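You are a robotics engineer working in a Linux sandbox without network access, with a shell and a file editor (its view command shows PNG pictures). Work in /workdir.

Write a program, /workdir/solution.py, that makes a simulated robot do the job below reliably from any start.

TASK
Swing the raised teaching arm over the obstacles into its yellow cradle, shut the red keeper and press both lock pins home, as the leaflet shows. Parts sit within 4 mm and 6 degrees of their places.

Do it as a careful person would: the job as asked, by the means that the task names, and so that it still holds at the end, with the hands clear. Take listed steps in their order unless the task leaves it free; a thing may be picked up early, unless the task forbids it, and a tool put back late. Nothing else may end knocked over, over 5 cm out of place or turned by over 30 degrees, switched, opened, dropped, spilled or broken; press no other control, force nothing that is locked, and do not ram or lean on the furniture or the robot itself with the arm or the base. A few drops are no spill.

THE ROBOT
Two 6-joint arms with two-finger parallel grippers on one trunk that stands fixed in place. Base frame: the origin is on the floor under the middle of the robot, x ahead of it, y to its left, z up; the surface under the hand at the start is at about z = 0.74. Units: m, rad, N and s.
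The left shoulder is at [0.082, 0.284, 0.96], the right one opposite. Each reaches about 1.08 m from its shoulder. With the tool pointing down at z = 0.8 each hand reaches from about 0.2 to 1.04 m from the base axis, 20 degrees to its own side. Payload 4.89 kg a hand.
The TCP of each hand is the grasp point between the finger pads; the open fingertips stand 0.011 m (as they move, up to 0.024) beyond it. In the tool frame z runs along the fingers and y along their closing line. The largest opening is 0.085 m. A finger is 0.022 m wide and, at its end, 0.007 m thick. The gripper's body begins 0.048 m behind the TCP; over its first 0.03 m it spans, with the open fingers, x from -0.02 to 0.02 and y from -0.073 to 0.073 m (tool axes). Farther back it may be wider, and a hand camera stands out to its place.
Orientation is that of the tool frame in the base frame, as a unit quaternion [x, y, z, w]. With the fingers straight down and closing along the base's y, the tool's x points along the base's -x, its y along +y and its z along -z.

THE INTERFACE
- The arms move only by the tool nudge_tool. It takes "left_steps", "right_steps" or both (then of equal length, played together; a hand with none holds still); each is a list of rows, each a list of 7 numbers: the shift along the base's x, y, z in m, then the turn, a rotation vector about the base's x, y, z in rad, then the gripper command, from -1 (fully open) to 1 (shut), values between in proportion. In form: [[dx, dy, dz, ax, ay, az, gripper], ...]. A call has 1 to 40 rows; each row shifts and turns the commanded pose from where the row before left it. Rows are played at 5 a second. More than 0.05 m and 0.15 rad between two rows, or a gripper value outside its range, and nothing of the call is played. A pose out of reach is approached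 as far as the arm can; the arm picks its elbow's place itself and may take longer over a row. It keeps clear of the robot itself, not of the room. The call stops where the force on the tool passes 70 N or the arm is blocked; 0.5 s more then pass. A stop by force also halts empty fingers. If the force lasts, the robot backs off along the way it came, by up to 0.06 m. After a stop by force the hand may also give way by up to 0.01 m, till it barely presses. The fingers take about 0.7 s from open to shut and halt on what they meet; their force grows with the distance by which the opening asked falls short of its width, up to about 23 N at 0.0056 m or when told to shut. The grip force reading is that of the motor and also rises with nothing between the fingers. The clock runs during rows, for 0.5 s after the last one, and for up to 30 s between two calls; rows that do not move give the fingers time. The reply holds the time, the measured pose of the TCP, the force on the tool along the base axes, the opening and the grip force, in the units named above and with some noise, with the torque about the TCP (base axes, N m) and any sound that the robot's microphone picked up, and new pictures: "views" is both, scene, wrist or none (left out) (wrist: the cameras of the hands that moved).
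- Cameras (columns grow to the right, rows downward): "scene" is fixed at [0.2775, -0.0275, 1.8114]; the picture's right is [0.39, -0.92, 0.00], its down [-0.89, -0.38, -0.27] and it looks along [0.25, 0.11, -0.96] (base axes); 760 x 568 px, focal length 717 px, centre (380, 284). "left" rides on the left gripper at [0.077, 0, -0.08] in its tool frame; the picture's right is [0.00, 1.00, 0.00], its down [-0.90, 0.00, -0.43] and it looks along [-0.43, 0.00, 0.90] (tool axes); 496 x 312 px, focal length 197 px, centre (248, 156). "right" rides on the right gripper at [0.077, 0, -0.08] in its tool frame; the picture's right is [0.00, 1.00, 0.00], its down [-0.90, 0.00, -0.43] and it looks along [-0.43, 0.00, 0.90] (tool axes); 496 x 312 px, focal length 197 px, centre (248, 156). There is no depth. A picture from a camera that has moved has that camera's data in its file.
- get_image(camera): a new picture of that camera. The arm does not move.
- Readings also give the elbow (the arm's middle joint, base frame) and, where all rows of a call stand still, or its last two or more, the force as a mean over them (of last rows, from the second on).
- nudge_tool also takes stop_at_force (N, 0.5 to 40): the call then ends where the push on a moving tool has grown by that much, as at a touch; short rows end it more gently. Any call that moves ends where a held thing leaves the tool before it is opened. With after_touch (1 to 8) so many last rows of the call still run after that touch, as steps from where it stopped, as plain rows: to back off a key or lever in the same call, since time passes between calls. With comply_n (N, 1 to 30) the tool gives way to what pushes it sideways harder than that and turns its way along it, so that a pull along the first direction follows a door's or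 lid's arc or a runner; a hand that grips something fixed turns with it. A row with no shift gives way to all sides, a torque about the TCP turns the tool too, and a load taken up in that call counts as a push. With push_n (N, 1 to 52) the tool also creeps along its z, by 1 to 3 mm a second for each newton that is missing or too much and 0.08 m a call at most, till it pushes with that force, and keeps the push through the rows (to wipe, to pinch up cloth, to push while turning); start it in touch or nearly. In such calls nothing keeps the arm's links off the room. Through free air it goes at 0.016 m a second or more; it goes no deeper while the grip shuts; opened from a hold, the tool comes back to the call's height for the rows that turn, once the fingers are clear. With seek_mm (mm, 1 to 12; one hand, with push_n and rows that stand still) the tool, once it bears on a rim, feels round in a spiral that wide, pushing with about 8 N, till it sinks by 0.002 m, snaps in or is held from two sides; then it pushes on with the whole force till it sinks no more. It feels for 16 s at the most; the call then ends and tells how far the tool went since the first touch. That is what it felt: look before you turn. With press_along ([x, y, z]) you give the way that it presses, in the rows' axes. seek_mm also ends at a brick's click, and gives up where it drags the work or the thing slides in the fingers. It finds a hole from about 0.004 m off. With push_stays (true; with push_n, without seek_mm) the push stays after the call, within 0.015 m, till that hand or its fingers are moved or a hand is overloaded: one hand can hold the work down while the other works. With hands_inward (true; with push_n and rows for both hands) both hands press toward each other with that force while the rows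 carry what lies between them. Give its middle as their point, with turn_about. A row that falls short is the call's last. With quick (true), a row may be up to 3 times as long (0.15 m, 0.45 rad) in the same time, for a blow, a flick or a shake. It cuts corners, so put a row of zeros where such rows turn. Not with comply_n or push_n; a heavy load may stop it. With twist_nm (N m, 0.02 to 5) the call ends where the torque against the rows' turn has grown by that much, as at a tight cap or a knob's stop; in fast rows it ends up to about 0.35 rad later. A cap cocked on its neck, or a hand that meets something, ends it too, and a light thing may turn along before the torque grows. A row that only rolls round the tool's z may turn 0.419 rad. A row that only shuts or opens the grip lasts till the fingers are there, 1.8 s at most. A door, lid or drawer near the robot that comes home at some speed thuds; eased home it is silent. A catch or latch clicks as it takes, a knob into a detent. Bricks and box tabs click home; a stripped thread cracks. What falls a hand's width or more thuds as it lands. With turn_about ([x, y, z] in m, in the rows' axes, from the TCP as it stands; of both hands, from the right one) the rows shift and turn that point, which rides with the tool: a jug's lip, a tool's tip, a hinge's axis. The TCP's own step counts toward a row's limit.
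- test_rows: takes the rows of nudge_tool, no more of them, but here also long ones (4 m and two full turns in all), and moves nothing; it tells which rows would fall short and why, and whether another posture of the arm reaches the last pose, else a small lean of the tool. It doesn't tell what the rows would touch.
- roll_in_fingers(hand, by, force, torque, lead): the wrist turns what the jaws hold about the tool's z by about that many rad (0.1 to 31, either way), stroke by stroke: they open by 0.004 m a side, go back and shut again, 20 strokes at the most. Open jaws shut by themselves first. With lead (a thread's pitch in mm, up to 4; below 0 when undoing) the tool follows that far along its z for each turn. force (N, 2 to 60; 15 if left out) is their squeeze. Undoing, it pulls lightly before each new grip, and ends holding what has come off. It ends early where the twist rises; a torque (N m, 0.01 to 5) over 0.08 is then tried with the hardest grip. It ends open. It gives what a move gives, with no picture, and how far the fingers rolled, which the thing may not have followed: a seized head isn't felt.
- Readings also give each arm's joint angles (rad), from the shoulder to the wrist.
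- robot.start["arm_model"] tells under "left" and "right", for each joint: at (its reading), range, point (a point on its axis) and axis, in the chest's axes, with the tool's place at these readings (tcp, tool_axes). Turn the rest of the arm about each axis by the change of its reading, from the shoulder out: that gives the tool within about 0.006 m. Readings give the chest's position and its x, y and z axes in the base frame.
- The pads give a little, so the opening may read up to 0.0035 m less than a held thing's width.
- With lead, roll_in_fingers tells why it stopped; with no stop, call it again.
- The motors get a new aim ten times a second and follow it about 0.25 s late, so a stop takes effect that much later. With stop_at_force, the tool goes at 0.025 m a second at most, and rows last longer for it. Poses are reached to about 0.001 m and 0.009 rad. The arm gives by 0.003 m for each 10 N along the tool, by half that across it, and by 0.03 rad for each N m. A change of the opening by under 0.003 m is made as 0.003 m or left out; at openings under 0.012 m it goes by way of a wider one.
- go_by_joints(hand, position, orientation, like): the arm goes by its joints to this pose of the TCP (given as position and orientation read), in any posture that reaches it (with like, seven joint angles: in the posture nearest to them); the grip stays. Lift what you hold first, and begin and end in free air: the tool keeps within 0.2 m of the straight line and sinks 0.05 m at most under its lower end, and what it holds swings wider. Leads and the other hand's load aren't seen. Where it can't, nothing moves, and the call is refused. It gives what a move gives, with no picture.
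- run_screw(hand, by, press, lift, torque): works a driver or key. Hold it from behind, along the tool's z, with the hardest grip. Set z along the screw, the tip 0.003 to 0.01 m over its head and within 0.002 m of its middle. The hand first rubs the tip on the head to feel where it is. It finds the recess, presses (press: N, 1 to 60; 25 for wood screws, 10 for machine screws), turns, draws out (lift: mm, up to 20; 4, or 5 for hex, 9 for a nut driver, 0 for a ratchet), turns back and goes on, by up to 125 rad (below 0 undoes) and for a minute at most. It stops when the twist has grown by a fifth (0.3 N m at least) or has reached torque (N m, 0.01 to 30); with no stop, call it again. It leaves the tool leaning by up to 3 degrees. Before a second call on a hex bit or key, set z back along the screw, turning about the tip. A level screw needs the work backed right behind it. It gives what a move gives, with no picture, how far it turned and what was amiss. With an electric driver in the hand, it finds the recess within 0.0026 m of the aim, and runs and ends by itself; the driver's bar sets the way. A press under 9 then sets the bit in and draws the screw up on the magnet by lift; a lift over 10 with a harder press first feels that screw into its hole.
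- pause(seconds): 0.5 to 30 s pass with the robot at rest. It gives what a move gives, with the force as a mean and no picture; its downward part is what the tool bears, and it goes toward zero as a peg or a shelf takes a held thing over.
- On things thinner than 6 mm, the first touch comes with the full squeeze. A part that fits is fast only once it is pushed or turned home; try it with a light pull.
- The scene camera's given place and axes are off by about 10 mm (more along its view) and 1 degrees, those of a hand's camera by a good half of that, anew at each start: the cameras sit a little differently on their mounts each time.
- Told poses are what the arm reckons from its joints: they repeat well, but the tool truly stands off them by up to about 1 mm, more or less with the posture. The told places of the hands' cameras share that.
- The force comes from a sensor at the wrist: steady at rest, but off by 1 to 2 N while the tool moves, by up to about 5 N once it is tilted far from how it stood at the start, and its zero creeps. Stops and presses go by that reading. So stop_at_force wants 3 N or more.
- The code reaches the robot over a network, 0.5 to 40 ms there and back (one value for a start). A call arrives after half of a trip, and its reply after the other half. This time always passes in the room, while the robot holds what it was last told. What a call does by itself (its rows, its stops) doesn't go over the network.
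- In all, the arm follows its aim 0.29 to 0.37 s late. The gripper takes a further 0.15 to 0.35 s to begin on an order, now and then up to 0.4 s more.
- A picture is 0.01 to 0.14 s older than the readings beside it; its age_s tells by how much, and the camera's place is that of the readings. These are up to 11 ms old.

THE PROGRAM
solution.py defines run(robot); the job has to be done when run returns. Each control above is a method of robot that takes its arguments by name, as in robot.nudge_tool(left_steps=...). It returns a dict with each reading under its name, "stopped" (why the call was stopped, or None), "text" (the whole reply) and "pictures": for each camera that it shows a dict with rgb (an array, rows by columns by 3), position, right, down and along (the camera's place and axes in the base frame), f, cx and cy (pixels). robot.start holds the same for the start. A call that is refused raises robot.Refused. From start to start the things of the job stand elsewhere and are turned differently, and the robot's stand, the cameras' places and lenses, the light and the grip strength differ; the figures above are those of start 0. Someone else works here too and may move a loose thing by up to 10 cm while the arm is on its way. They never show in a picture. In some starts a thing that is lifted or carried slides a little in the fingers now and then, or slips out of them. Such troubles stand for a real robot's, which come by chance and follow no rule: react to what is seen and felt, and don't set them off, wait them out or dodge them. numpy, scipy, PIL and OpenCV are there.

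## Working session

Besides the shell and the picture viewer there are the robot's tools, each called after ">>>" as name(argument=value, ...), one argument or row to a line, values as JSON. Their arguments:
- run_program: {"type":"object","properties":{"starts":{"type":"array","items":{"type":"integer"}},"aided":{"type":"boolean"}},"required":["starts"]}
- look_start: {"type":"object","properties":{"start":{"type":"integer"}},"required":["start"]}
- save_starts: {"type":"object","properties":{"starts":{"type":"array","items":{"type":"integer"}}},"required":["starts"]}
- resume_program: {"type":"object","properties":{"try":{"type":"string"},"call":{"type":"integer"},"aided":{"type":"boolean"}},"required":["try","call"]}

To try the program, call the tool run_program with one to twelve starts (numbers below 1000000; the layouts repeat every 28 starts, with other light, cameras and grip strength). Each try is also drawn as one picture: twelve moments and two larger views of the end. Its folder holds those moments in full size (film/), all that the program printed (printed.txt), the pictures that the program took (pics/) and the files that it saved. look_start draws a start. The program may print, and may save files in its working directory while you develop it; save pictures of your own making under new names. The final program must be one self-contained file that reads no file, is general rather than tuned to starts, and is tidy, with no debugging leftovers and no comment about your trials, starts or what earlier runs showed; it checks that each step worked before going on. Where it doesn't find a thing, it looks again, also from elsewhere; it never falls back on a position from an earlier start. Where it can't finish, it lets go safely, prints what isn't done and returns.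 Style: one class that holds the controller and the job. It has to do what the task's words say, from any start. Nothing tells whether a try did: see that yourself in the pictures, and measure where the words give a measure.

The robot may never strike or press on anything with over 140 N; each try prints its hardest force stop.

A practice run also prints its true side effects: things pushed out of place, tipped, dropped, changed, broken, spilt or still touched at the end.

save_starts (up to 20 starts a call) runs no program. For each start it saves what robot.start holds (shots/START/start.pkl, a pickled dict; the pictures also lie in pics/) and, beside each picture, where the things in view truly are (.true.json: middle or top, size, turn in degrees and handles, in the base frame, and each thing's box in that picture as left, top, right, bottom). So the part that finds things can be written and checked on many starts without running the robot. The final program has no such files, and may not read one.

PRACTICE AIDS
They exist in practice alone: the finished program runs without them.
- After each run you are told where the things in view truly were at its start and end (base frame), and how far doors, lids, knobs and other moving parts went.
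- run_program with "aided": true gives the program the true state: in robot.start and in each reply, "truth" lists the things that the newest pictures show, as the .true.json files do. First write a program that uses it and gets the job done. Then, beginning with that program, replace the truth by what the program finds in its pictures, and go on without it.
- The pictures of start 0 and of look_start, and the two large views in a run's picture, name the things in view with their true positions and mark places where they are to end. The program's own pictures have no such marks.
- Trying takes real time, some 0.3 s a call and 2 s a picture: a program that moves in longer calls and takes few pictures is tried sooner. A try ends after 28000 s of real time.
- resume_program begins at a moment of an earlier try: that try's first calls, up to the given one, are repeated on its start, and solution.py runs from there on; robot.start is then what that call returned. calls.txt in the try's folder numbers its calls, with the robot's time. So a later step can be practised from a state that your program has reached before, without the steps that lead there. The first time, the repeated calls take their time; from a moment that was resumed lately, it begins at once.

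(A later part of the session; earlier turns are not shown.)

>>> run_program(
  starts=[3,5,10,22],
  aided=true,
)

```text
start 3: the program ran to its end; ended at 537 s after 317 calls; force stops 0; side effects: none; picture: runs/014_start3/film.png
truly, at the start (base frame, m): lock pin middle [0.645, 0.189, 0.763], turned -172.0 degrees; lock pin middle [0.529, -0.223, 0.763], turned -47.0 degrees; teaching arm hand middle [0.589, 0.282, 0.909], turned to -42.0 degrees (shut 0.0, open -42.0); teaching arm forearm middle [0.626, 0.18, 0.906], turned to 28.0 degrees (shut 0.0, open 28.0); teaching arm upper link middle [0.657, 0.095, 0.869], turned to 16.0 degrees (shut 0.0, open 16.0); keeper bar middle [0.706, -0.17, 0.832], turned to 90.0 degrees (shut 0.0, open 90.0); pin holder middle [0.69, -0.36, 0.753], turned -90.0 degrees; wooden pillar middle [0.5, 0.19, 0.782], turned -110.0 degrees; pin holder middle [0.69, 0.36, 0.753], turned -90.0 degrees; teaching arm turntable middle [0.674, 0.062, 0.786], turned to -160.0 degrees (shut 0.0, open -160.0); marker cone middle [0.49, 0.07, 0.792], turned -78.0 degrees
truly, at the end (base frame, m): lock pin middle [0.614, 0.06, 0.777], turned 64.0 degrees; lock pin middle [0.599, -0.012, 0.752], turned 17.0 degrees; wooden pillar middle [0.5, 0.19, 0.782], turned -110.0 degrees
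truly, parts that move: teaching arm hand turns from 0 (shut) to -42 (open) degrees: -42 at the start, -42.8 to 1.2 on the way, 0.8 at the end; teaching arm forearm turns from 0 (shut) to 28 (open) degrees: 28 at the start, -0.3 to 28.2 on the way, -0.2 at the end; teaching arm upper link turns from 0 (shut) to 16 (open) degrees: 16 at the start, -0.2 to 16 on the way, -0.2 at the end; keeper bar turns from 0 (shut) to 90 (open) degrees: 90 at the start, -0 to 91.3 on the way, 0 at the end; teaching arm turntable turns from 0 (shut) to -160 (open) degrees: -160 at the start, -160.1 to 0.4 on the way, 0.1 at the end

start 5: the program ran to its end; ended at 522 s after 302 calls; force stops 0; side effects: none; picture: runs/014_start5/film.png
truly, at the start (base frame, m): lock pin middle [0.665, 0.261, 0.763], turned -48.0 degrees; lock pin middle [0.541, -0.273, 0.763], turned -90.0 degrees; teaching arm hand middle [0.539, 0.282, 0.909], turned to -42.0 degrees (shut 0.0, open -42.0); teaching arm forearm middle [0.576, 0.18, 0.906], turned to 28.0 degrees (shut 0.0, open 28.0); teaching arm upper link middle [0.607, 0.095, 0.869], turned to 16.0 degrees (shut 0.0, open 16.0); pin holder middle [0.64, 0.36, 0.753], turned -90.0 degrees; keeper bar middle [0.656, -0.17, 0.832], turned to 90.0 degrees (shut 0.0, open 90.0); wooden pillar middle [0.45, 0.19, 0.782], turned -110.0 degrees; teaching arm turntable middle [0.624, 0.062, 0.786], turned to -160.0 degrees (shut 0.0, open -160.0); leaflet middle [0.831, 0.083, 0.873], turned -100.0 degrees; pin holder middle [0.64, -0.36, 0.753], turned -90.0 degrees; notebook middle [0.9, 0.44, 0.746], turned -97.0 degrees; marker cone middle [0.44, 0.07, 0.792], turned -78.0 degrees; green cylinder middle [0.45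, -0.05, 0.775], turned -90.0 degrees
truly, at the end (base frame, m): lock pin middle [0.564, 0.06, 0.777], turned 169.0 degrees; lock pin middle [0.734, -0.189, 0.749], turned 171.0 degrees; wooden pillar middle [0.45, 0.19, 0.782], turned -110.0 degrees; pin holder middle [0.64, 0.36, 0.753], turned -90.0 degrees
truly, parts that move: teaching arm hand turns from 0 (shut) to -42 (open) degrees: -42 at the start, -42.5 to 1.3 on the way, 0.8 at the end; teaching arm forearm turns from 0 (shut) to 28 (open) degrees: 28 at the start, -1.2 to 28 on the way, -1.2 at the end; teaching arm upper link turns from 0 (shut) to 16 (open) degrees: 16 at the start, 0.4 to 16.5 on the way, 0.4 at the end; keeper bar turns from 0 (shut) to 90 (open) degrees: 90 at the start, -0 to 90 on the way, 0 at the end; teaching arm turntable turns from 0 (shut) to -160 (open) degrees: -160 at the start, -160 to 0.2 on the way, 0.1 at the end

start 10: the program ran to its end; ended at 628 s after 397 calls; force stops 0; side effects: none; picture: runs/014_start10/film.png
truly, at the start (base frame, m): lock pin middle [0.564, 0.195, 0.763], turned 62.0 degrees; lock pin middle [0.555, -0.282, 0.763], turned 171.0 degrees; teaching arm forearm middle [0.526, 0.18, 0.906], turned to 28.0 degrees (shut 0.0, open 28.0); teaching arm upper link middle [0.557, 0.095, 0.869], turned to 16.0 degrees (shut 0.0, open 16.0); teaching arm hand middle [0.489, 0.282, 0.909], turned to -42.0 degrees (shut 0.0, open -42.0); keeper bar middle [0.606, -0.17, 0.832], turned to 90.0 degrees (shut 0.0, open 90.0); pin holder middle [0.59, -0.36, 0.753], turned -90.0 degrees; teaching arm turntable middle [0.574, 0.062, 0.786], turned to -160.0 degrees (shut 0.0, open -160.0); wooden pillar middle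 [0.4, 0.19, 0.782], turned -110.0 degrees; masking tape middle [0.85, -0.44, 0.752], turned -83.0 degrees; marker cone middle [0.39, 0.07, 0.792], turned -78.0 degrees; leaflet middle [0.795, 0.006, 0.873], turned -97.0 degrees; pin holder middle [0.59, 0.36, 0.753], turned -90.0 degrees; green cylinder middle [0.4, -0.05, 0.775], turned -90.0 degrees
truly, at the end (base frame, m): lock pin middle [0.514, 0.06, 0.777], turned 25.0 degrees; lock pin middle [0.6, -0.172, 0.855], turned 142.0 degrees; pin holder middle [0.59, -0.36, 0.753], turned -90.0 degrees
truly, parts that move: teaching arm forearm turns from 0 (shut) to 28 (open) degrees: 28 at the start, -1 to 28.6 on the way, -1 at the end; teaching arm upper link turns from 0 (shut) to 16 (open) degrees: 16 at the start, 0.4 to 16.5 on the way, 0.4 at the end; teaching arm hand turns from 0 (shut) to -42 (open) degrees: -42 at the start, -42.5 to 0.4 on the way, 0.4 at the end; keeper bar turns from 0 (shut) to 90 (open) degrees: 90 at the start, -0 to 90 on the way, 0 at the end; teaching arm turntable turns from 0 (shut) to -160 (open) degrees: -160 at the start, -160 to 0.3 on the way, -0 at the end

start 22: the program ran to its end; ended at 633 s after 376 calls; force stops 0; side effects: none; picture: runs/014_start22/film.png
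truly, at the start (base frame, m): lock pin middle [0.801, 0.246, 0.763], turned -177.0 degrees; lock pin middle [0.879, -0.474, 0.763], turned 13.0 degrees; teaching arm hand middle [0.639, 0.282, 0.909], turned to -42.0 degrees (shut 0.0, open -42.0); teaching arm forearm middle [0.676, 0.18, 0.906], turned to 28.0 degrees (shut 0.0, open 28.0); teaching arm upper link middle [0.707, 0.095, 0.869], turned to 16.0 degrees (shut 0.0, open 16.0); wooden pillar middle [0.55, 0.19, 0.782], turned -110.0 degrees; marker cone middle [0.54, 0.07, 0.792], turned -78.0 degrees; teaching arm turntable middle [0.724, 0.061, 0.786], turned to -160.0 degrees (shut 0.0, open -160.0); pin holder middle [0.74, 0.36, 0.753], turned -90.0 degrees; green cylinder middle [0.55, -0.05, 0.775], turned -90.0 degrees
truly, at the end (base frame, m): lock pin middle [0.664, 0.06, 0.777], turned -76.0 degrees; lock pin middle [0.698, -0.168, 0.833], turned 88.0 degrees
truly, parts that move: teaching arm hand turns from 0 (shut) to -42 (open) degrees: -42 at the start, -42.5 to 2.9 on the way, 2.1 at the end; teaching arm forearm turns from 0 (shut) to 28 (open) degrees: 28 at the start, -1 to 28 on the way, -0.9 at the end; teaching arm upper link turns from 0 (shut) to 16 (open) degrees: 16 at the start, -0.1 to 16.9 on the way, -0.1 at the end; teaching arm turntable turns from 0 (shut) to -160 (open) degrees: -160 at the start, -160 to 0.3 on the way, 0.2 at the end; keeper bar turns from 0 (shut) to 90 (open) degrees: 90 at the start, -0 to 90.3 on the way, 0.3 at the end
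```

```bash
cd /workdir; python w/log.py 014 | cut -c1-1500
```

```text
014_start10 survey D0 D3 D2 D1 D4 pick |TESTDROP [-39.2, -5.0, 106.5] search_pins pick |TESTDROP [-54.7, 7.4, 106.2] search_pins pick insert d6.5 d14.8 press !snap#228 <turntable pin 0.81 [-0.0, -0.1, -0.5]> pick |TESTDROP [28.7, -231.0, 175.0] (search_pins pick pick)x6 search_pins pick |Giving up, as it didn't work in 14 tries. Not done: locking the keeper. |calls 397 pics 90 cpu 36
014_start22 survey D0 D3 D2 D1 D4 pick |TESTDROP [-80.3, 30.5, 117.9] search_pins pick insert put_aside pick |TESTDROP [-87.6, 7.1, 113.3] search_pins pick insert d7.5 d15.5 press !snap#249 pick |TESTDROP [-12.9, -243.9, 174.5] search_pins pick STOP#300: the held thing left the tool; the comm |the pin has slipped out of its grip. recover search_pins pick insert <held 6.2,19.4,60> d-0.4 <held 6.2,19.4,60> d3.5 <held 6.2,19.4,60> d3.0 <held 6.2,19.4,60> d-3.6 <held 6.2,19.4,60> d6.9 d12.3 press !snap#367 |DONE |calls 376 pics 65 cpu 26
014_start3 survey D0 D0 D3 D2 D1 D4 pick |TESTDROP [-89.8, -2.2, 99.5] search_pins pick |TESTDROP [-93.9, -13.3, 115.7] search_pins pick insert d6.0 d14.7 press !snap#250 pick |TESTDROP [-46.1, -197.3, 153.8] !thud#274 search_pins pick sweep pick insert put_aside |Giving up, as there is no free place for the pin. Not done: locking the keeper. recover |calls 317 pics 53 cpu 43
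014_start5 survey D0 D3 D2 D1 D4 pick |TESTDROP [-42.2, 9.2, 111.6] search_pins pick |TESTDROP [-56.5, 15.5, 124.1] search_pins pick insert put_aside pick insert <held 5.7,19.8,56> d6.5 d14.7 press !snap#249 pick |TESTDROP [23.5, -184.3, 152.2] search_pins pick insert put_aside |Giving up, as there is no free place for the pin. Not done: locking the keeper. recover |calls 302 pics 52 cpu 31
```

```bash
cd /workdir && cat src/a_head.py src/b_see.py
```

```text
"""Park the teaching arm: swing it into its cradle, shut the keeper, press both pins home.

The fixture is described by convex solids. Fitting their outlines to the wrist pictures
gives its place, its joint angles and the true mounts of the cameras. The same solids
keep the hands off everything while grasps and paths are planned.

Poses are 4 x 4 matrices in the base frame. Lengths are in metres and angles in degrees,
except that the shapes of the solids are written in millimetres.
"""
from contextlib import suppress
from functools import lru_cache
from itertools import combinations, product
from operator import itemgetter
from types import SimpleNamespace

import cv2
import numpy as np
from numpy.linalg import inv, norm
from scipy.optimize import least_squares
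from scipy.spatial import ConvexHull
from scipy.spatial.distance import cdist
from scipy.spatial.transform import Rotation


# ---------------------------------------------------------------- geometry

def shift(x=0.0, y=0.0, z=0.0):
    pose = np.eye(4)
    pose[:3, 3] = x, y, z
    return pose


def turn(axis, degrees):
    """Rotation about the axis "x", "y" or "z"."""
    i, j = {"x": (1, 2), "y": (2, 0), "z": (0, 1)}[axis]
    cos, sin = np.cos(np.radians(degrees)), np.sin(np.radians(degrees))
    pose = np.eye(4)
    pose[i, i], pose[i, j], pose[j, i], pose[j, j] = cos, -sin, sin, cos
    return pose


def pose_of(position, axes):
    pose = shift(*position)
    pose[:3, :3] = axes[:3, :3]
    return pose


def displaced(pose, step):
    """The pose after a step: a shift and a rotation vector (rad), as in a row of nudge_tool."""
    return pose_of(pose[:3, 3] + step[:3], Rotation.from_rotvec(step[3:]).as_matrix() @ pose[:3, :3])


def step_between(start, goal):
    spin = Rotation.from_matrix(goal[:3, :3] @ start[:3, :3].T).as_rotvec()
    return np.r_[goal[:3, 3] - start[:3, 3], spin]


def place(pose, points):
    return np.asarray(points) @ pose[:3, :3].T + pose[:3, 3]


def unit(vectors):
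    return vectors / np.maximum(norm(vectors, axis=-1, keepdims=True), 1e-9)


def bend(start, goal):
    """The rotation vector that takes one direction to another."""
    axis = np.cross(start, goal)
    return unit(axis) * np.arctan2(norm(axis), np.dot(start, goal))


def levelled(pose):
    """The pose rolled about its z so that its y is level."""
    x, y, z = pose[:3, 2]
    heading, tilt = np.degrees([np.arctan2(y, x), np.arctan2(np.hypot(x, y), z)])
    return pose_of(pose[:3, 3], turn("z", heading) @ turn("y", tilt))


def between(start, goal, pace):
    """Poses on the straight way to the goal, at most so far apart."""
    step = step_between(start, goal)
    count = int(max(norm(step[:3]), 0.1 * norm(step[3:])) / pace) + 1
    return [displaced(start, step * (index + 1) / count) for index in range(count)]


def box(xs, ys, zs, bevel=0.0):
    corners = np.array(list(product(xs, ys, zs)), float)
    inward = np.sign(corners.mean(0) - corners) * bevel
    return np.vstack([corners + inward * (1 - axis) for axis in np.eye(3)])


def disc(x, y, radius, zs, sides=28):
    angles = np.linspace(0, 2 * np.pi, sides, endpoint=False)
    return np.array([(x + radius * np.cos(a), y + radius * np.sin(a), z) for a in angles for z in zs])


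def solid(link, colour, *clouds):
    """The convex hull of some points (mm) in the frame of a link."""
    hull = ConvexHull(np.vstack(clouds) / 1000)
    points = hull.points[hull.vertices]
    centre = (points.min(0) + points.max(0)) / 2
    return SimpleNamespace(link=link, colour=colour, points=points, centre=centre,
                           radius=norm(points - centre, axis=1).max(),
                           planes=np.unique(hull.equations.round(6), axis=0))


def cheeks(link, colour):
    """The two side plates by which a link of the teaching arm hangs on its hinge."""
    return [solid(link, colour, disc(0, 0, 14, ys)[:, [0, 2, 1]], box((0, 44), ys, (-12, 12)))
            for ys in ((15.5, 20), (-20, -15.5))]


def skin(part, spacing):
    """Points spread over the edges and faces of a solid."""
    points = []
    for a, b, c in part.points[ConvexHull(part.points).simplices]:
        n = int(max(norm(b - a), norm(c - a), norm(c - b)) / spacing) + 1
        weights = np.array([(n - i - j, i, j) for i in range(n + 1) for j in range(n + 1 - i)]) / n
        points.append(weights @ [a, b, c])
    points = np.vstack(points)
    _, keep = np.unique((points / spacing).round(), axis=0, return_index=True)
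    return np.vstack([part.points, points[keep]])


@lru_cache(maxsize=None)
def gripper_solids(gap_mm):
    """The hand in its tool frame: two fingers, two linkages, palm, body, camera and its stalk."""
    half = gap_mm / 2
    tip = np.sqrt(57.5 ** 2 - (half - 5.7) ** 2) - 33
    finger = [(half, tip), (half + 7, tip), (half + 13, tip - 38), (half, tip - 38)]
    linkage = [(half + 2, tip - 38), (half + 30, tip - 45), (63 + half / 4, -58 - half / 2),
               (63 + half / 4, -92), (8, -92)]
    fingers = [solid("tool", "dark", [(x, side * y, z) for x in (-width, width) for y, z in profile])
               for profile, width in ((finger, 11), (linkage, 19.5)) for side in (-1, 1)]
    return fingers + [solid("tool", "dark", box((-20, 20), (-40, 40), (-78, -48))),
                      solid("tool", "dark", disc(0, 0, 42, (-150, -78), 12)),
                      solid("tool", "camera", box((60, 104), (-18, 18), (-114, -70))),
                      solid("tool", "camera", box((35, 80), (-8, 8), (-150, -105)))]


@lru_cache(maxsize=None)
def gripper_cloud(gap_mm):
    """Points on the hand, each with the margin that it should keep from other things."""
    clouds = []
    for index, part in enumerate(gripper_solids(gap_mm)):
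        spacing, margin = ((0.005, 0.0), (0.009, 0.002), (0.013, 0.004))[min(index // 2, 2)]
        points = skin(part, spacing)
        clouds.append(np.c_[points, np.full(len(points), margin)])
    return np.vstack(clouds)


def pin_solids(link):
    """A lock pin. Its frame is in the middle of the head, with z away from the shank."""
    return [solid(link, "red", disc(0, 0, 9, (-11.5, 9.5)), disc(0, 0, 8.1, (-12.5, 11.6)),
                  disc(0, 0, 6, (12.5,))),
            solid(link, "steel", disc(0, 0, 4, (-33.5, -12.5), 16))]


def sample(image, pixels):
    """Interpolated values of an image at an array of (column, row); zero outside it."""
    flat = pixels.reshape(-1, 2).astype(np.float32)
    grid = np.pad(flat, ((0, -len(flat) % 1024 or 1024), (0, 0))).reshape(-1, 1024, 2)
    values = cv2.remap(image, grid, None, cv2.INTER_LINEAR)
    return values.reshape(-1, *image.shape[2:])[:len(flat)].reshape(pixels.shape[:-1] + image.shape[2:])


# ---------------------------------------------------------------- the things of the job

# The plate's frame is on the table under the turntable's axis; the cradle lies along its -y.
FIXTURE = [
    solid("plate", "grey", box((-80, 60), (-60, 60), (0, 8))),
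    solid("plate", "grey", box((-30, 30), (-195, -60), (0, 8))),
    solid("plate", "grey", box((-50, 62), (-275, -195), (0, 8))),
    solid("plate", "dark", disc(0, 0, 34, (8, 28))),
    solid("plate", "yellow", disc(-56, 0, 10.8, (8, 27))),
    solid("plate", "yellow", box((-33.9, 47.7), (-243.7, -213.9), (8, 59), 0.3)),
    solid("plate", "yellow", box((-33.9, -11.5), (-243.7, -213.9), (58, 83.2), 0.3)),
    solid("plate", "yellow", box((11.5, 47.7), (-243.7, -213.9), (58, 83.2), 0.3)),
    solid("turntable", "blue", disc(0, 0, 38, (27.8, 35.6), 48), disc(-56, 0, 12, (27.8, 35.6))),
    solid("turntable", "dark", box((-15, 15), (-14, 14), (35, 83))),
    *cheeks("upper", "white"),
    solid("upper", "white", box((32, 70), (-15, 15), (-12, 12))),
    solid("upper", "dark", box((70, 122), (-15, 15), (-12, 12))),
    *cheeks("forearm", "orange"),
    solid("forearm", "orange", box((32, 70), (-15.8, 15.8), (-11.8, 11.8), 0.5)),
    solid("forearm", "dark", box((70, 122), (-15, 15), (-12, 12))),
    *cheeks("hand", "white"),
    solid("hand", "white", box((30, 45), (-15.5, 15.5), (-12, 12))),
    solid("hand", "yellow", box((44.6, 83.7), (-9.4, 9.4), (-11, 11), 1)),
    solid("hand", "black", box((83.7, 103), (-20.7, 20.7), (-12.2, 12.2), 1)),
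    *[solid("hand", "white", box((103,), (5 * s, 18 * s), (-9, 9)), box((136,), (8 * s, 12 * s), (-6, 6)))
      for s in (-1, 1)],
    solid("keeper", "red", disc(-58.1, 0, 9.5, (84.3, 91.6)), disc(33.8, 0, 9.5, (84.3, 91.6))),
    solid("keeper", "dark", disc(33, 0, 4, (92, 105), 12)),
    solid("keeper", "dark", disc(33, 0, 8, (105, 120), 16)),
]
FIXTURE_LINKS = ("plate", "turntable", "forearm", "hand", "keeper")
TURNTABLE, SHOULDER, ELBOW, WRIST, KEEPER = range(5)
RAISED = (-160.0, 16.0, 28.0, -42.0, 90.0)      # the leaflet's first picture
PARKED = (0.0, 0.0, 0.0, 0.0, 0.0)              # and its last
# For each joint: the link that the hand moves it by, the point on that link, the opening round it.
HANDLES = [("forearm", (0.071, 0, 0), 0.055)] * 3 + [("hand", (0.064, 0, 0), 0.05),
                                                     ("keeper", (0.0336, 0, 0.115), 0.036)]
HOLES = {"turntable": (-0.056, 0.0, 0.0355), "keeper": (-0.0222, -0.2286, 0.0916)}

PIN_RADIUS = 0.009
PIN_TOP = 0.0125        # from the middle of the head
PIN_TIP = 0.0335
PIN_SHANK = 0.021
PIN_CLOUD = np.vstack([skin(part, 0.005) for part in pin_solids("pin")])[::2]
PIN_GAP = 0.030         # opening of the fingers on the way to and from a pin
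# Where the tip feels for a hole in turn (mm): along the pads, which a picture tells least well, and across them.
FEELING = [(0, 0), (0, 0), (1.5, 0), (-1.5, 0), (0, 1.5), (0, -1.5), (3, 0), (-3, 0), (4.5, 0), (-4.5, 0)]

# The leaflet's frame is under the middle of its lower edge; it leans back along x.
LEAFLET_HALF_WIDTH, LEAFLET_LENGTH, LEAFLET_SLOPE = 0.21, 0.305, 60.0
LEAFLET = solid("leaflet", "white", box((-7, 198), (-216, 216), (0,)), box((148, 162), (-216, 216), (270,)))

# Things that stand about: colour, radius and height of the patch that shows it, convex pieces.
BYSTANDERS = {
    "cylinder": ("green", 0.026, 0.070, [disc(0, 0, 26, (0, 70))]),
    "cone": ("orange", 0.028, 0.006, [box((-28, 28), (-28, 28), (0, 5)),
                                      np.vstack([disc(0, 0, 22, (5,)), disc(0, 0, 6, (105,))])]),
    "pillar": ("wood", 0.028, 0.085, [box((-22.5, 22.5), (-22.5, 22.5), (0, 85))]),
    "tape": ("blue", 0.058, 0.025, [disc(0, 0, 56, (0, 25))]),
    "holder": ("black", 0.024, 0.027, [disc(0, 0, 24, (0, 27))]),
    "other holder": ("black", 0.024, 0.027, [disc(0, 0, 24, (0, 27))]),
}
TABLE_GRID = np.array(list(product(np.arange(-0.33, 0.42, 0.007), np.arange(-0.65, 0.55, 0.007), [0.0])))

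# Middle and half width of the hue, least saturation.
COLOURS = {"red": (0, 12, 0.42), "orange": (22, 8, 0.45), "wood": (34, 7, 0.28), "yellow": (51, 13, 0.42),
           "green": (130, 30, 0.28), "blue": (217, 20, 0.42)}

# ---------------------------------------------------------------- the robot

SIDES = {"left": 1, "right": -1}
OTHER = {"left": "right", "right": "left"}
TABLE = 0.74
DOWN = turn("y", 180)   # fingers straight down, camera toward the robot
NOMINAL_MOUNT = pose_of((0.077, 0, -0.08), turn("y", -25.48) @ turn("z", 90))
FINGERTIP = 0.0244      # beyond the TCP, with the fingers nearly shut
OPEN = 0.085

# Ways to hold a pin: a cost, the pin's pose in the tool frame, the opening on the way to it.
# In a true hold the pin lies flat against the pads, askew by some angle; it is taken nearer to
# the fingers' end where the table is in the way.
TRUE_HOLDS = [(cost, shift(x * np.sign(askew * (90 - abs(askew))), 0, z) @ turn("y", 180 - askew), PIN_GAP)
              for askew in (0, 15, -15, 30, -30, 45, -45, 60, -60, 75, -75, 90, -90, 110, -110, 135, -135)
              for cost, x, z in ((0.0, 0.0, 0.016), (0.3, 0.0, 0.0185), (0.8, 0.006, 0.0195))]
# A rough hold, across the corners or by the ends, only serves to get a lying pin out of a tight place.
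ROUGH_HOLDS = [(3 + cost + abs(roll) / 8, shift(0.006 * np.sign(lean), 0, 0.0195 + abs(roll) / 6000) @ turn("y", lean)
                @ turn("x", roll) @ turn("z", way * skew + half) @ turn("y", 90) @ shift(z=along), gap)
               for cost, skew, along, gap in ((0, 10, 0, 0.03), (0.3, 25, 0, 0.036), (0.8, 45, 0, 0.042),
                                              (0.5, 82, 0.0105, 0.056))
               for lean, roll, way, half in product((0, 20, -20, 40, -40, 56, -56), (0, 10, -10), (1, -1), (0, 180))]


def is_true_hold(held):
    return abs(held[1, 2]) < 0.1


def attitude(pose):
    """A tool pose as position, lean from the vertical (a rotation vector, rad) and yaw."""
    lean = bend((0, 0, -1), pose[:3, 2])
    upright = Rotation.from_rotvec(-lean).as_matrix() @ pose[:3, :3]
    return np.r_[pose[:3, 3], lean, np.degrees(np.arctan2(-upright[1, 0], -upright[0, 0]))]


def from_attitude(numbers):
    return displaced(turn("z", numbers[6]) @ DOWN, np.array(numbers[:6], float))


class ParkTeachingArm:
    """Controller and job. One hand works at a time (self.hand) while the other waits aside."""

    def __init__(self, robot):
        self.robot = robot
        self.readings = robot.start
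        self.hand = "left"
        self.aim = {hand: self.tool(hand) for hand in SIDES}
        self.gap = {hand: OPEN for hand in SIDES}
        self.mount = {hand: NOMINAL_MOUNT for hand in SIDES}
        self.plate = {}         # the fixture's pose as each arm reckons it
        self.joints = np.array(RAISED)
        self.things = {}        # name: pose and solids of everything but the fixture
        self.evidence = {}      # for each bystander, how well each place on the table has matched it
        self.well_fitted = set()
        self.held = None        # pose of the held pin in the tool frame
        self.blocked = []       # tool poses that were tried in vain
        self.phantoms = []      # red spots that proved not to be pins
        self.skew = {hand: 0.0 for hand in SIDES}   # by how much each hand leaves the turntable off

    def tool(self, hand=None):
        hand = hand or self.hand
        axes = Rotation.from_quat(self.readings[hand + "_orientation"]).as_matrix()
        return pose_of(self.readings[hand + "_position"], axes)

    # ------------------------------------------------------------ the model of the scene

    def frames(self, joints=None):
        angles = self.joints if joints is None else joints
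        plate = self.plate[self.hand]
        turntable = plate @ turn("z", angles[TURNTABLE])
        upper = turntable @ shift(z=0.07) @ turn("z", -90) @ turn("y", -42 - angles[SHOULDER])
        forearm = upper @ shift(0.11) @ turn("y", 84 - angles[ELBOW])
        return {"plate": plate, "turntable": turntable, "upper": upper, "forearm": forearm,
                "hand": forearm @ shift(0.11) @ turn("y", -42 - angles[WRIST]),
                "keeper": plate @ shift(0.036, -0.2286) @ turn("z", angles[KEEPER]),
                **{name: thing.pose for name, thing in self.things.items()}}
< truncated lines 312-495 >
...it a thing from this pose on, by shifts along and turns about its axes: quality and pose."""
        thing = self.things[solids[0].link] = SimpleNamespace(pose=pose, solids=solids)

        def update(change):
            thing.pose = pose @ shift(*change[:3]) @ turn("x", change[3]) @ turn("y", change[4]) @ turn("z", change[5])

        return self.fit(views, [solids[0].link], update, spread, reaches), thing.pose

    # ------------------------------------------------------------ finding things

    def votes(self, views, colour, points):
        """In how many of the views each point shows the colour."""
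        return sum(sample(view.shows[colour], self.project(view, points)) for view in views)

    def spot_fixture(self, views):
        """Roughly place the fixture: a blue disc with the yellow cradle and the keeper at their distance."""
        grid = np.array(list(product(np.arange(0.25, 1.1, 0.008), np.arange(-0.8, 0.8, 0.008), [TABLE])))
        blue = self.votes(views, "blue", grid[:, None] + disc(0, 0, 28, (33,), 10) / 1000).mean(1)
        likely = np.argsort(-blue)[:250]
        yaws = [turn("z", yaw) for yaw in range(0, 360, 2)]
        marks = {"yellow": box((-22, 0, 25), (-234, -222), (30, 55)), "red": box((36,), (-228,), (88,))}
        score = blue[likely, None]
        for colour, points in marks.items():
            turned = np.array([place(yaw, np.unique(points, axis=0) / 1000) for yaw in yaws])
            seen = self.votes(views, colour, grid[likely, None, None] + turned).mean(2)
            score = score * (seen if colour == "yellow" else 1 + seen)
        where, which = np.unravel_index(score.argmax(), score.shape)
        if score[where, which] < 0.15:
            return False
        self.plate = {hand: shift(*grid[likely[where]]) @ yaws[which] for hand in SIDES}
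        self.spot_joint(views, TURNTABLE, range(-180, 20, 2))
        self.spot_joint(views, KEEPER, range(0, 100, 3))
        return True

    def spot_joint(self, views, joint, angles):
        """Set a joint to the angle at which the coloured links cover most of their colour."""
        def cover(angle):
            self.joints[joint] = angle
            return sum(self.votes(views, part.colour, place(frame, (part.points + part.centre) / 2)).mean()
                       for part, frame in self.scene() if part.link in FIXTURE_LINKS and part.colour in COLOURS)

        scores = np.array([cover(angle) for angle in angles])
        self.joints[joint] = np.median(np.array(angles)[scores >= scores.max() - 0.1 * np.ptp(scores)])

    def spot_leaflet(self, views):
        """Find the leaflet as a bright leaning rectangle, from coarse to fine."""
        plate = self.plate[self.hand]
        across, up = np.linspace(-0.95, 0.95, 12) * LEAFLET_HALF_WIDTH, np.linspace(0.05, 0.9, 7) * LEAFLET_LENGTH
        rim = np.array([(0, y, 0, -1, 0, 0) for y in across] + [(LEAFLET_LENGTH, y, 0, 1, 0, 0) for y in across[::3]]
                       + [(x, side * LEAFLET_HALF_WIDTH, 0, 0, side, 0) for x in up for side in (-1, 1)])
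        free = [self.uncovered(view, self.scene(without=self.things) + view.gripper) for view in views]
        best, spans = np.array([0.2, -0.05, 0.0]), np.array([0.2, 0.5, 48.0])
        for pace, yaw_pace in ((0.02, 6), (0.008, 2), (0.003, 0.7)):
            xs, ys, yaws = (middle + np.arange(-span, span * 1.001, step)
                            for middle, span, step in zip(best, spans, (pace, pace, yaw_pace)))
            feet = np.array(list(product(xs, ys, [0.0])))
            scores = np.zeros((len(yaws), len(feet)))
            for row, yaw in zip(scores, yaws):
                board = turn("z", yaw) @ turn("y", -LEAFLET_SLOPE)
                pairs = np.array([place(board, rim[:, :3] + s * (0.6 * pace + 0.002) * rim[:, 3:]) for s in (-1, 1)])
                points = place(plate, feet[:, None, None] + pairs)
                for view, mask in zip(views, free):
                    pixels = self.project(view, points)
                    contrast = -np.diff(sample(view.light, pixels), axis=1)[:, 0]
                    row += (np.clip(contrast, -0.4, 0.4) * (sample(mask, pixels).min(1) > 0.99)).sum(1)
            which, where = np.unravel_index(scores.argmax(), scores.shape)
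            best, spans = np.r_[feet[where, :2], yaws[which]], 2 * np.array([pace, pace, yaw_pace])
        if scores.max() > 5:
            pose = plate @ shift(*best[:2]) @ turn("z", best[2])
            self.things["leaflet"] = SimpleNamespace(pose=pose, solids=[LEAFLET])
        return scores.max() > 5

    def note_bystanders(self, views):
        """Find the obstacles, the holders and the tape as upright patches of their colour and size.

        The evidence for each place on the table is kept; newer views outweigh older ones.
        """
        grid = place(self.plate[self.hand], TABLE_GRID)
        in_front = self.scene(without=[name for name in self.things if name != "leaflet"])
        free = [self.uncovered(view, in_front + view.gripper) for view in views]
        vacant = np.ones(len(grid), bool)
        for name, (colour, radius, height, _) in BYSTANDERS.items():
            inner = np.vstack([disc(0, 0, 0.8 * radius, (height,), 6), [(0, 0, 0.5 * height), (0, 0, 0)]])
            total, count = self.evidence.get(name, (0.0, 1.0))
            for view, mask in zip(views, free):
                away = unit((grid - self.camera(view)[:3, 3]) * (1, 1, 0)) * 1.4 * radius
                aside, top = np.cross(away, (0, 0, 1)), (0, 0, height)
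                outer = np.stack([top + aside, top - aside, top + away, -away], axis=1)
                inside, outside = (self.project(view, grid[:, None] + points) for points in (inner, outer))
                match = sample(view.shows[colour], inside).mean(1) * (1 - sample(view.shows[colour], outside).mean(1))
                seen = sample(mask, inside).min(1) * sample(mask, outside).mean(1) ** 2
                total, count = (1 - 0.35 * seen) * total + seen * match, (1 - 0.35 * seen) * count + seen
            self.evidence[name] = total, count
            score = vacant * total / count
            if score.max() > 0.35:
                peak = norm(grid - grid[score.argmax()], axis=1) < radius
                foot = np.average(grid[peak], axis=0, weights=np.maximum(score[peak] - 0.75 * score.max(), 0))
                vacant &= norm(grid - foot, axis=1) > radius + 0.025
                if name not in self.well_fitted or norm(self.things[name].pose[:3, 3] - foot) > 0.6 * radius:
                    self.fit_bystander(name, foot, views)

    def fit_bystander(self, name, foot, views):
        """Fit the true shape of a bystander; where that fails, keep clear of it all round."""
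        colour, _, _, pieces = BYSTANDERS[name]
        solids = [solid(name, colour, piece) for piece in pieces]
        quality, pose = max((self.fit_thing(solids, shift(*foot) @ turn("z", yaw), views, (0.006, 0.006, 0, 0, 0, 15),
                                            (10, 6, 3, 2)) for yaw in (0, 30, 60)), key=itemgetter(0))
        if quality > 0.55:
            self.well_fitted.add(name)
        else:
            self.well_fitted.discard(name)
            widened = np.vstack(pieces) * (1.2, 1.2, 1.02)
            pose, solids = shift(*foot), [solid(name, colour, *(place(turn("z", yaw), widened) for yaw in (0, 30, 60)))]
        self.things[name] = SimpleNamespace(pose=pose, solids=solids)

    def red_rays(self, view):
        """Rays to the red patches that have the size of a pin's head and belong to nothing else."""
        reddish = [(part, frame) for part, frame in self.scene(without=self.loose_pins())
                   if part.colour in ("red", "orange")]
        mask = (view.shows["red"] * self.uncovered(view, reddish) > 0.5).astype(np.uint8)
        mask = cv2.morphologyEx(mask, cv2.MORPH_CLOSE, np.ones((3, 3), np.uint8))
        mask = cv2.morphologyEx(mask, cv2.MORPH_OPEN, np.ones((3, 3), np.uint8))
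        _, _, stats, middles = cv2.connectedComponentsWithStats(mask)
        camera, rays = self.camera(view), self.rays(view, middles[1:])
        distance = (camera[2, 3] - self.table() - 0.02) / np.maximum(-rays[:, 2], 0.01)
        area = stats[1:, cv2.CC_STAT_AREA] * (distance / view.focal) ** 2 * (rays @ camera[:3, 2]) ** 3
        return rays[(area > 70e-6) & (area < 1100e-6) & (distance < 0.8)]

    def could_be_head(self, point):
        """Whether a point is near the table and clear of the leaflet, which has red print on it."""
        height = point[2] - self.table()
        leaflet = [(LEAFLET, self.things["leaflet"].pose)]
        return -0.002 < height < 0.13 and self.distance(np.r_[point, 0][None], leaflet) > 0.4 * height - 0.002

    def spot_pin_heads(self, views):
        """Places where the rays to red patches meet, the best attested first."""
        scene = self.scene(without=self.loose_pins() + list(BYSTANDERS))
        sights = [(index, self.camera(view)[:3, 3], ray)
                  for index, view in enumerate(views) for ray in self.red_rays(view)]
        if not sights:
            return []
        owners, origins, rays = (np.array(column) for column in zip(*sights))
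        across = np.eye(3) - rays[:, :, None] * rays[:, None]

        def meeting(chosen):
            level = np.diag([0, 0, 1e-3])
            return np.linalg.solve(across[chosen].sum(0) + level, np.einsum("nij,nj->i", across[chosen], origins[chosen])
                                   + level @ (0, 0, self.table() + PIN_TIP))

        def passing(point):
            return norm(np.einsum("nij,nj->ni", across, point - origins), axis=1) < 0.008

        groups = [[i] for i in range(len(rays))] + [[i, j] for i, j in combinations(range(len(rays)), 2)
                                                    if owners[i] != owners[j]]
        groups = {tuple(np.flatnonzero(near)) for group in groups if (near := passing(meeting(group)))[group].all()}
        points = {group: meeting(list(group)) for group in groups}
        points = {group: point for group, point in points.items() if self.could_be_head(point)}
        if not points:
            return []
        spots = np.array(list(points.values()))
        score = np.zeros(len(spots))
        for index, view in enumerate(views):
            pixels = self.project(view, spots)
            due = self.in_sight(scene + view.gripper, self.camera(view)[:3, 3], spots)
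            due &= (abs(pixels - view.middle) < view.middle).all(1)
            seen = np.array([index in owners[list(group)] for group in points])
            score += due * np.where(seen, 1.0, -0.5 * (sample(view.shows["red"], pixels) < 0.3))
        heads, used = [], set()
        for index in np.argsort(-score):
            group = list(points)[index]
            if score[index] > 0.4 and used.isdisjoint(group) and all(norm(spots[index] - h) > 0.017 for h in heads):
                heads.append(spots[index])
                used.update(group)
        return heads

    def note_pins(self, views, known=()):
        """Take the best attested heads in these views for the loose pins, but for those already known."""
        for name in set(self.loose_pins()) - set(known):
            del self.things[name]
        heads = self.new_heads(views)
        heads.sort(key=lambda head: sum(norm(head - phantom) < 0.015 for phantom in self.phantoms))
        for head in heads[:self.pins_missing()]:
            self.add_loose_pin(shift(*head))

    def new_heads(self, views):
        return [head for head in self.spot_pin_heads(views)
                if all(norm(head - self.things[name].pose[:3, 3]) > 0.016 for name in self.loose_pins())]

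    def fit_pin(self, name, pose, views, shift_by, turn_by=(0, 0)):
        return self.fit_thing(pin_solids(name), pose, views, np.r_[np.broadcast_to(shift_by, 3), turn_by, 0])

    def shank_shows(self, name, pose, views):
        """How strongly edges run along both sides of the shank, if the pin has this pose."""
        self.put_pin(name, pose)
        scene, pose, evidence = self.scene(), self.things[name].pose, 0.0
        for view in views:
            points, normals = self.outline(view, self.things[name].solids[1], pose, scene + view.gripper)
            clear = points[:, 2] < -PIN_TOP - 0.003
            pixels, normals = self.project(view, place(pose, points[clear])), normals[clear]
            for direction, sign in ((normals, 1), (normals[:, ::-1] * (1, -1), -1)):
                contrast = sample(view.light, pixels + 1.5 * direction) - sample(view.light, pixels - 1.5 * direction)
                evidence += sign * np.minimum(abs(contrast), 0.25).sum()
        return evidence

    def identify_pin(self, name, head, views):
        """Tell how the pin with its head about there stands or lies; False if no pin fits."""
        quality, pose = self.fit_pin(name, shift(*head), views, 0.003)
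        if quality < 0.8 or abs(pose[2, 3] - self.table() - PIN_TIP) > 0.003:
            leaning = [turn("z", yaw) @ turn("y", tilt) for tilt, end in ((90, 180), (45, 360))
                       for yaw in range(0, end, 36)]
            fits = [self.fit_pin(name, shift(*head) @ axes, views, 0.003, (15, 10)) for axes in leaning + [np.eye(4)]]
            fits = [(good, each @ turn("y", flip)) for good, each in fits + [(quality, pose)] for flip in (0, 180)]

            def credit(fit):
                sunk = max(self.table() - 0.003 - place(fit[1], PIN_CLOUD)[:, 2].min(), 0)
                return fit[0] + 0.05 * self.shank_shows(name, fit[1], views) - 50 * sunk

            quality, pose = max(fits, key=credit)
        self.put_pin(name, pose)
        return quality > 0.55

    def check_held(self):
        """See where the fixture is from here, and whether the held pin has sunk or tilted in the fingers."""
        view = self.look()
        pose, parts = view.tool @ self.held, pin_solids("held")
        scene = [(part, pose) for part in parts] + view.gripper
        points, normals = map(np.vstack, zip(*(self.outline(view, part, pose, scene) for part in parts)))
        changes = np.array(list(product(np.arange(-0.008, 0.0161, 0.0005), range(-14, 15, 2))))
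        poses = [shift(z=-sunk) @ pose @ turn("y", tilt) for sunk, tilt in changes]
        pixels, shades = self.project(view, np.array([place(each, points) for each in poses])), np.log(view.rgb + 0.03)
        across, along = (norm(sample(shades, pixels + way) - sample(shades, pixels - way), axis=2)
                         for way in (normals, normals[:, ::-1] * (1, -1)))
        on_edges = (np.maximum(across - along, 0) / (across + 0.25)).mean(1)
        unlikely = abs(changes) @ (2, 0.003) + (abs(changes) > 1e-4) @ (0.04, 0.08)
        self.held = inv(view.tool) @ poses[np.argmax(on_edges - unlikely)]
        self.put_pin("held", view.tool @ self.held)
        self.fit_fixture([view], 0.0005, links=("plate", "turntable", "keeper"), reaches=(3, 2))
        del self.things["held"]
```

```bash
cd /workdir && cat src/c_plan.py
```

```text
    # ------------------------------------------------------------ reach and room

    @staticmethod
    def posture(hand, pose):
        """The arm with its tool at a pose: its heading, how far it is stretched, its wrist joints."""
        shoulder = np.array([0.06, 0.42 * SIDES[hand], 0.96])
        offset = 0.134 * SIDES[hand]
        wrist = place(pose, (0, 0, -0.242))
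        x, y, _ = wrist - shoulder
        heading = np.arctan2(y, x) + np.arcsin(offset / max(np.hypot(x, y), 0.135))
        across = np.array([-np.sin(heading), np.cos(heading), 0])
        knuckle = wrist - 0.1 * unit(np.cross(pose[:3, 2], across))
        joints = np.array([place(pose, (0, 0, -0.18)), wrist, knuckle, knuckle + offset * across])
        return SimpleNamespace(heading=np.degrees(heading), stretch=norm(joints[-1] - shoulder),
                               sideways=abs(pose[:3, 2] @ across), cloud=np.c_[joints, (0.045, 0.06, 0.06, 0.06)])

    def effort(self, hand, pose):
        """How awkward a pose is for an arm; infinite where the arm can't take it."""
        arm, numbers = self.posture(hand, pose), attitude(pose)
        lean, twist = np.degrees(norm(numbers[3:6])), abs(numbers[6] - arm.heading)
        if not 0.2 < arm.stretch < 0.798 or twist > 152 or lean > 63 or arm.sideways > 0.82:
            return np.inf
        in_vain = sum(norm(step_between(pose, other) * (40, 40, 40, 3, 3, 3)) < 1 for other in self.blocked)
        crowding = max(0.32 - norm((pose - self.waiting_place(OTHER[hand]))[:2, 3]), 0)
        strain = max(abs(arm.stretch - 0.51) - 0.23, 0)
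        return lean / 45 + (twist / 150) ** 2 + 12 * strain + 15 * crowding + 2 * in_vain

    @staticmethod
    def distance(cloud, scene, least=0.05, plate_counts=4):
        """The room between solids and a cloud of points (x, y, z, margin), up to a limit.

        The hand may come as near to the flat plate as to the table: that room counts fourfold.
        """
        points, margins = cloud[:, :3], cloud[:, 3]
        for part, frame in scene:
            near = norm(points - place(frame, part.centre), axis=1) < part.radius + margins + max(least, 0)
            if near.any():
                heights = place(inv(frame), points[near]) @ part.planes[:, :3].T + part.planes[:, 3]
                least = min(least, (heights.max(1) - margins[near]).min() * (plate_counts if part.colour == "grey" else 1))
        return least

    def room(self, hand, poses, gap, scene, held=None):
        """The room round the hand, its wrist and a held pin at these poses; -1 where out of reach."""
        if any(self.effort(hand, pose) == np.inf for pose in poses):
            return -1.0
        local = gripper_cloud(round(1000 * gap))
        if held is not None:
            local = np.vstack([local, np.c_[place(held, PIN_CLOUD), np.zeros(len(PIN_CLOUD))]])
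        cloud = np.vstack([np.vstack([np.c_[place(pose, local[:, :3]), local[:, 3]], self.posture(hand, pose).cloud])
                           for pose in poses])
        return self.distance(cloud, scene, min(0.03, 4 * ((cloud[:, 2] - cloud[:, 3]).min() - self.table())))

    @staticmethod
    def choose(options, room, least, ample):
        """Of (cost, option) the cheapest with at least so much room, where less than ample costs more."""
        best, lowest = None, np.inf
        for cost, option in sorted(options, key=lambda pair: pair[0]):
            if cost >= lowest:
                break
            space = room(*option)
            cost += 3 * max(1 - space / ample, 0)
            if space >= least and cost < lowest:
                best, lowest = option, cost
        return best

    @staticmethod
    def way_in(pose, length=0.036):
        """The poses by which the hand comes from above to a grasp, the last part along its fingers."""
        before = pose @ shift(z=-length)
        return [shift(z=0.07) @ before, shift(z=0.035) @ before, before, pose @ shift(z=-length / 2), pose]

    def route(self, goal):
        """The lowest free way to a pose, in three legs: up, across and down."""
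        start, scene = self.aim[self.hand], self.scene()

        def room(*legs):
            return self.room(self.hand, sum(legs, []), self.readings[self.hand + "_finger_gap"], scene, self.held)

        def legs(height):
            ends = np.array([attitude(start), attitude(goal)])
            ends[:, 2] = np.maximum(ends[:, 2], height)
            count = int(norm((ends[1] - ends[0]) * (50, 50, 50, 8, 8, 8, 0.14))) + 2
            across = [from_attitude(numbers) for numbers in np.linspace(*ends, count)]
            return between(start, across[0], 0.02), across[1:], between(across[-1], goal, 0.02)

        at_ends = min(room([start]), room([goal]), 0.012)
        heights = np.arange(min(start[2, 3], goal[2, 3]), self.table() + 0.42, 0.025)
        way = self.choose([(height, legs(height)) for height in heights],
                          lambda up, across, down: min(room(across), room(up, down) - at_ends + 0.02), 0.01, 0.019)
        if way is None:
            self.blocked.append(goal)
            raise InterruptedError("there is no free way")
        return way

    # ------------------------------------------------------------ moving

    def follow(self, poses, pace=0.04, loaded=False, **guard):
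        """Move the working hand through poses. Returns whether a guard ended the move.

        The rows continue from the commanded pose. In free air that is the measured one; a loaded
        arm gives way, so then it is kept track of.
        """
        rows, aim = [], self.aim[self.hand]
        for pose in poses:
            step = step_between(aim, pose)
            count = int(max(norm(step[:3]) / pace, norm(step[3:]) / 0.14)) + 1
            rows += [[*(step / count).round(7).tolist(), 1 - 2 * self.gap[self.hand] / OPEN]] * count
            aim = pose
        for first in range(0, len(rows), 40):
            self.readings = self.robot.nudge_tool(**{self.hand + "_steps": rows[first:first + 40]}, **guard)
            if self.readings["stopped"]:
                break
        stopped = self.readings["stopped"]
        self.aim[self.hand] = aim if loaded and not stopped else self.tool()
        if self.held is not None and self.readings[self.hand + "_finger_gap"] < 0.004:
            raise InterruptedError("the pin has slipped out of its grip")
        if stopped and not guard:
            self.blocked.append(poses[-1])
            raise InterruptedError(f"a move was stopped: {stopped}")
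        return bool(stopped)

    def travel(self, goal):
        """Go to a pose in free air."""
        if norm(step_between(self.aim[self.hand], goal) * (1, 1, 1, 0.1, 0.1, 0.1)) > 0.002:
            self.follow([pose for leg in self.route(goal) for pose in leg[1:-1:2] + leg[-1:] * 2], pace=0.045)
        if norm(step_between(self.tool(), goal) * (1, 1, 1, 0.1, 0.1, 0.1)) > 0.006:
            self.blocked.append(goal)
            raise InterruptedError("the hand fell short of its goal")

    def glide(self, goal):
        """Go a short straight way slowly, in legs that each correct the one before; stop at a touch."""
        for share, pace in ((0.6, 0.005), (0.65, 0.0025), (1.0, 0.0015)):
            aim = self.aim[self.hand]
            if self.follow([displaced(goal, (1 - share) * step_between(goal, aim))], pace, stop_at_force=7):
                self.blocked.append(goal)
                raise InterruptedError("the hand met something on its way")

    def set_gap(self, gap):
        if gap != self.gap[self.hand]:
            self.gap[self.hand] = gap
            self.follow([self.aim[self.hand]] * 2, loaded=True)

    def grips(self, width):
        return abs(self.readings[self.hand + "_finger_gap"] - width) < 0.004

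    def let_go(self, gap, length=0.036):
        """Open the fingers and draw back along them."""
        self.held = None
        self.set_gap(gap)
        self.follow([self.tool() @ shift(z=-length)], pace=0.012)

    def waiting_place(self, hand):
        side, centre = SIDES[hand], self.plate[hand][1, 3] - 0.08
        return pose_of((0.4, side * min(max(side * centre + 0.5, 0.3), 0.65), TABLE + 0.36), DOWN)

    def use(self, hand):
        if hand != self.hand:
            self.travel(self.waiting_place(self.hand))
            self.hand = hand

    def look_at(self, target, hands=tuple(SIDES), depth=0.09):
        """Two close pictures of a point, from different directions."""
        scene, views = self.scene(), []
        cover = self.scene(without=[name for name in self.things if "pin" in name])
        around = target + np.vstack([disc(0, 0, 0.006, (0, 0.004), 4), disc(0, 0, 0.018, (0,), 6)])

        def sight(pose):
            return unit(target - place(pose, NOMINAL_MOUNT[:3, 3]))

        def cost(hand, pose):
            alike = sum(max(0.65 - norm(sight(pose) - sight(view.tool)), 0) for view in views)
            turned = norm(step_between(self.aim[hand], pose)[3:])
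            return self.effort(hand, pose) + (hand != self.hand) + 0.6 * turned + 8 * alike

        def outlook(hand, pose):
            """The share of the target's surroundings that shows from a pose, if that is free."""
            shown = self.in_sight(cover, place(pose, NOMINAL_MOUNT[:3, 3]), around).mean()
            return shown * (shown > 0 and self.room(hand, [pose, shift(z=0.05) @ pose], self.gap[hand], scene) > 0.016)

        poses = [(12 * further, shift(*target) @ turn("z", yaw) @ turn("y", lean) @ DOWN
                  @ shift(-0.025, aside, -depth - further))
                 for yaw, lean, aside, further in product(range(-150, 151, 30), (0, -25), (-0.065, 0, 0.065),
                                                          (0, 0.04, 0.08, 0.13))]
        for _ in range(2):
            choice = self.choose([(extra + cost(hand, pose), (hand, pose)) for hand in hands for extra, pose in poses],
                                 outlook, 0.1, 1.0)
            if choice is None:
                raise InterruptedError("there is no place to look from")
            hands = choice[:1]
            self.use(choice[0])
            self.travel(choice[1])
            self.set_gap(max(self.gap[self.hand], PIN_GAP))
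            views.append(self.look())
        self.note_bystanders(views)
        return views
```

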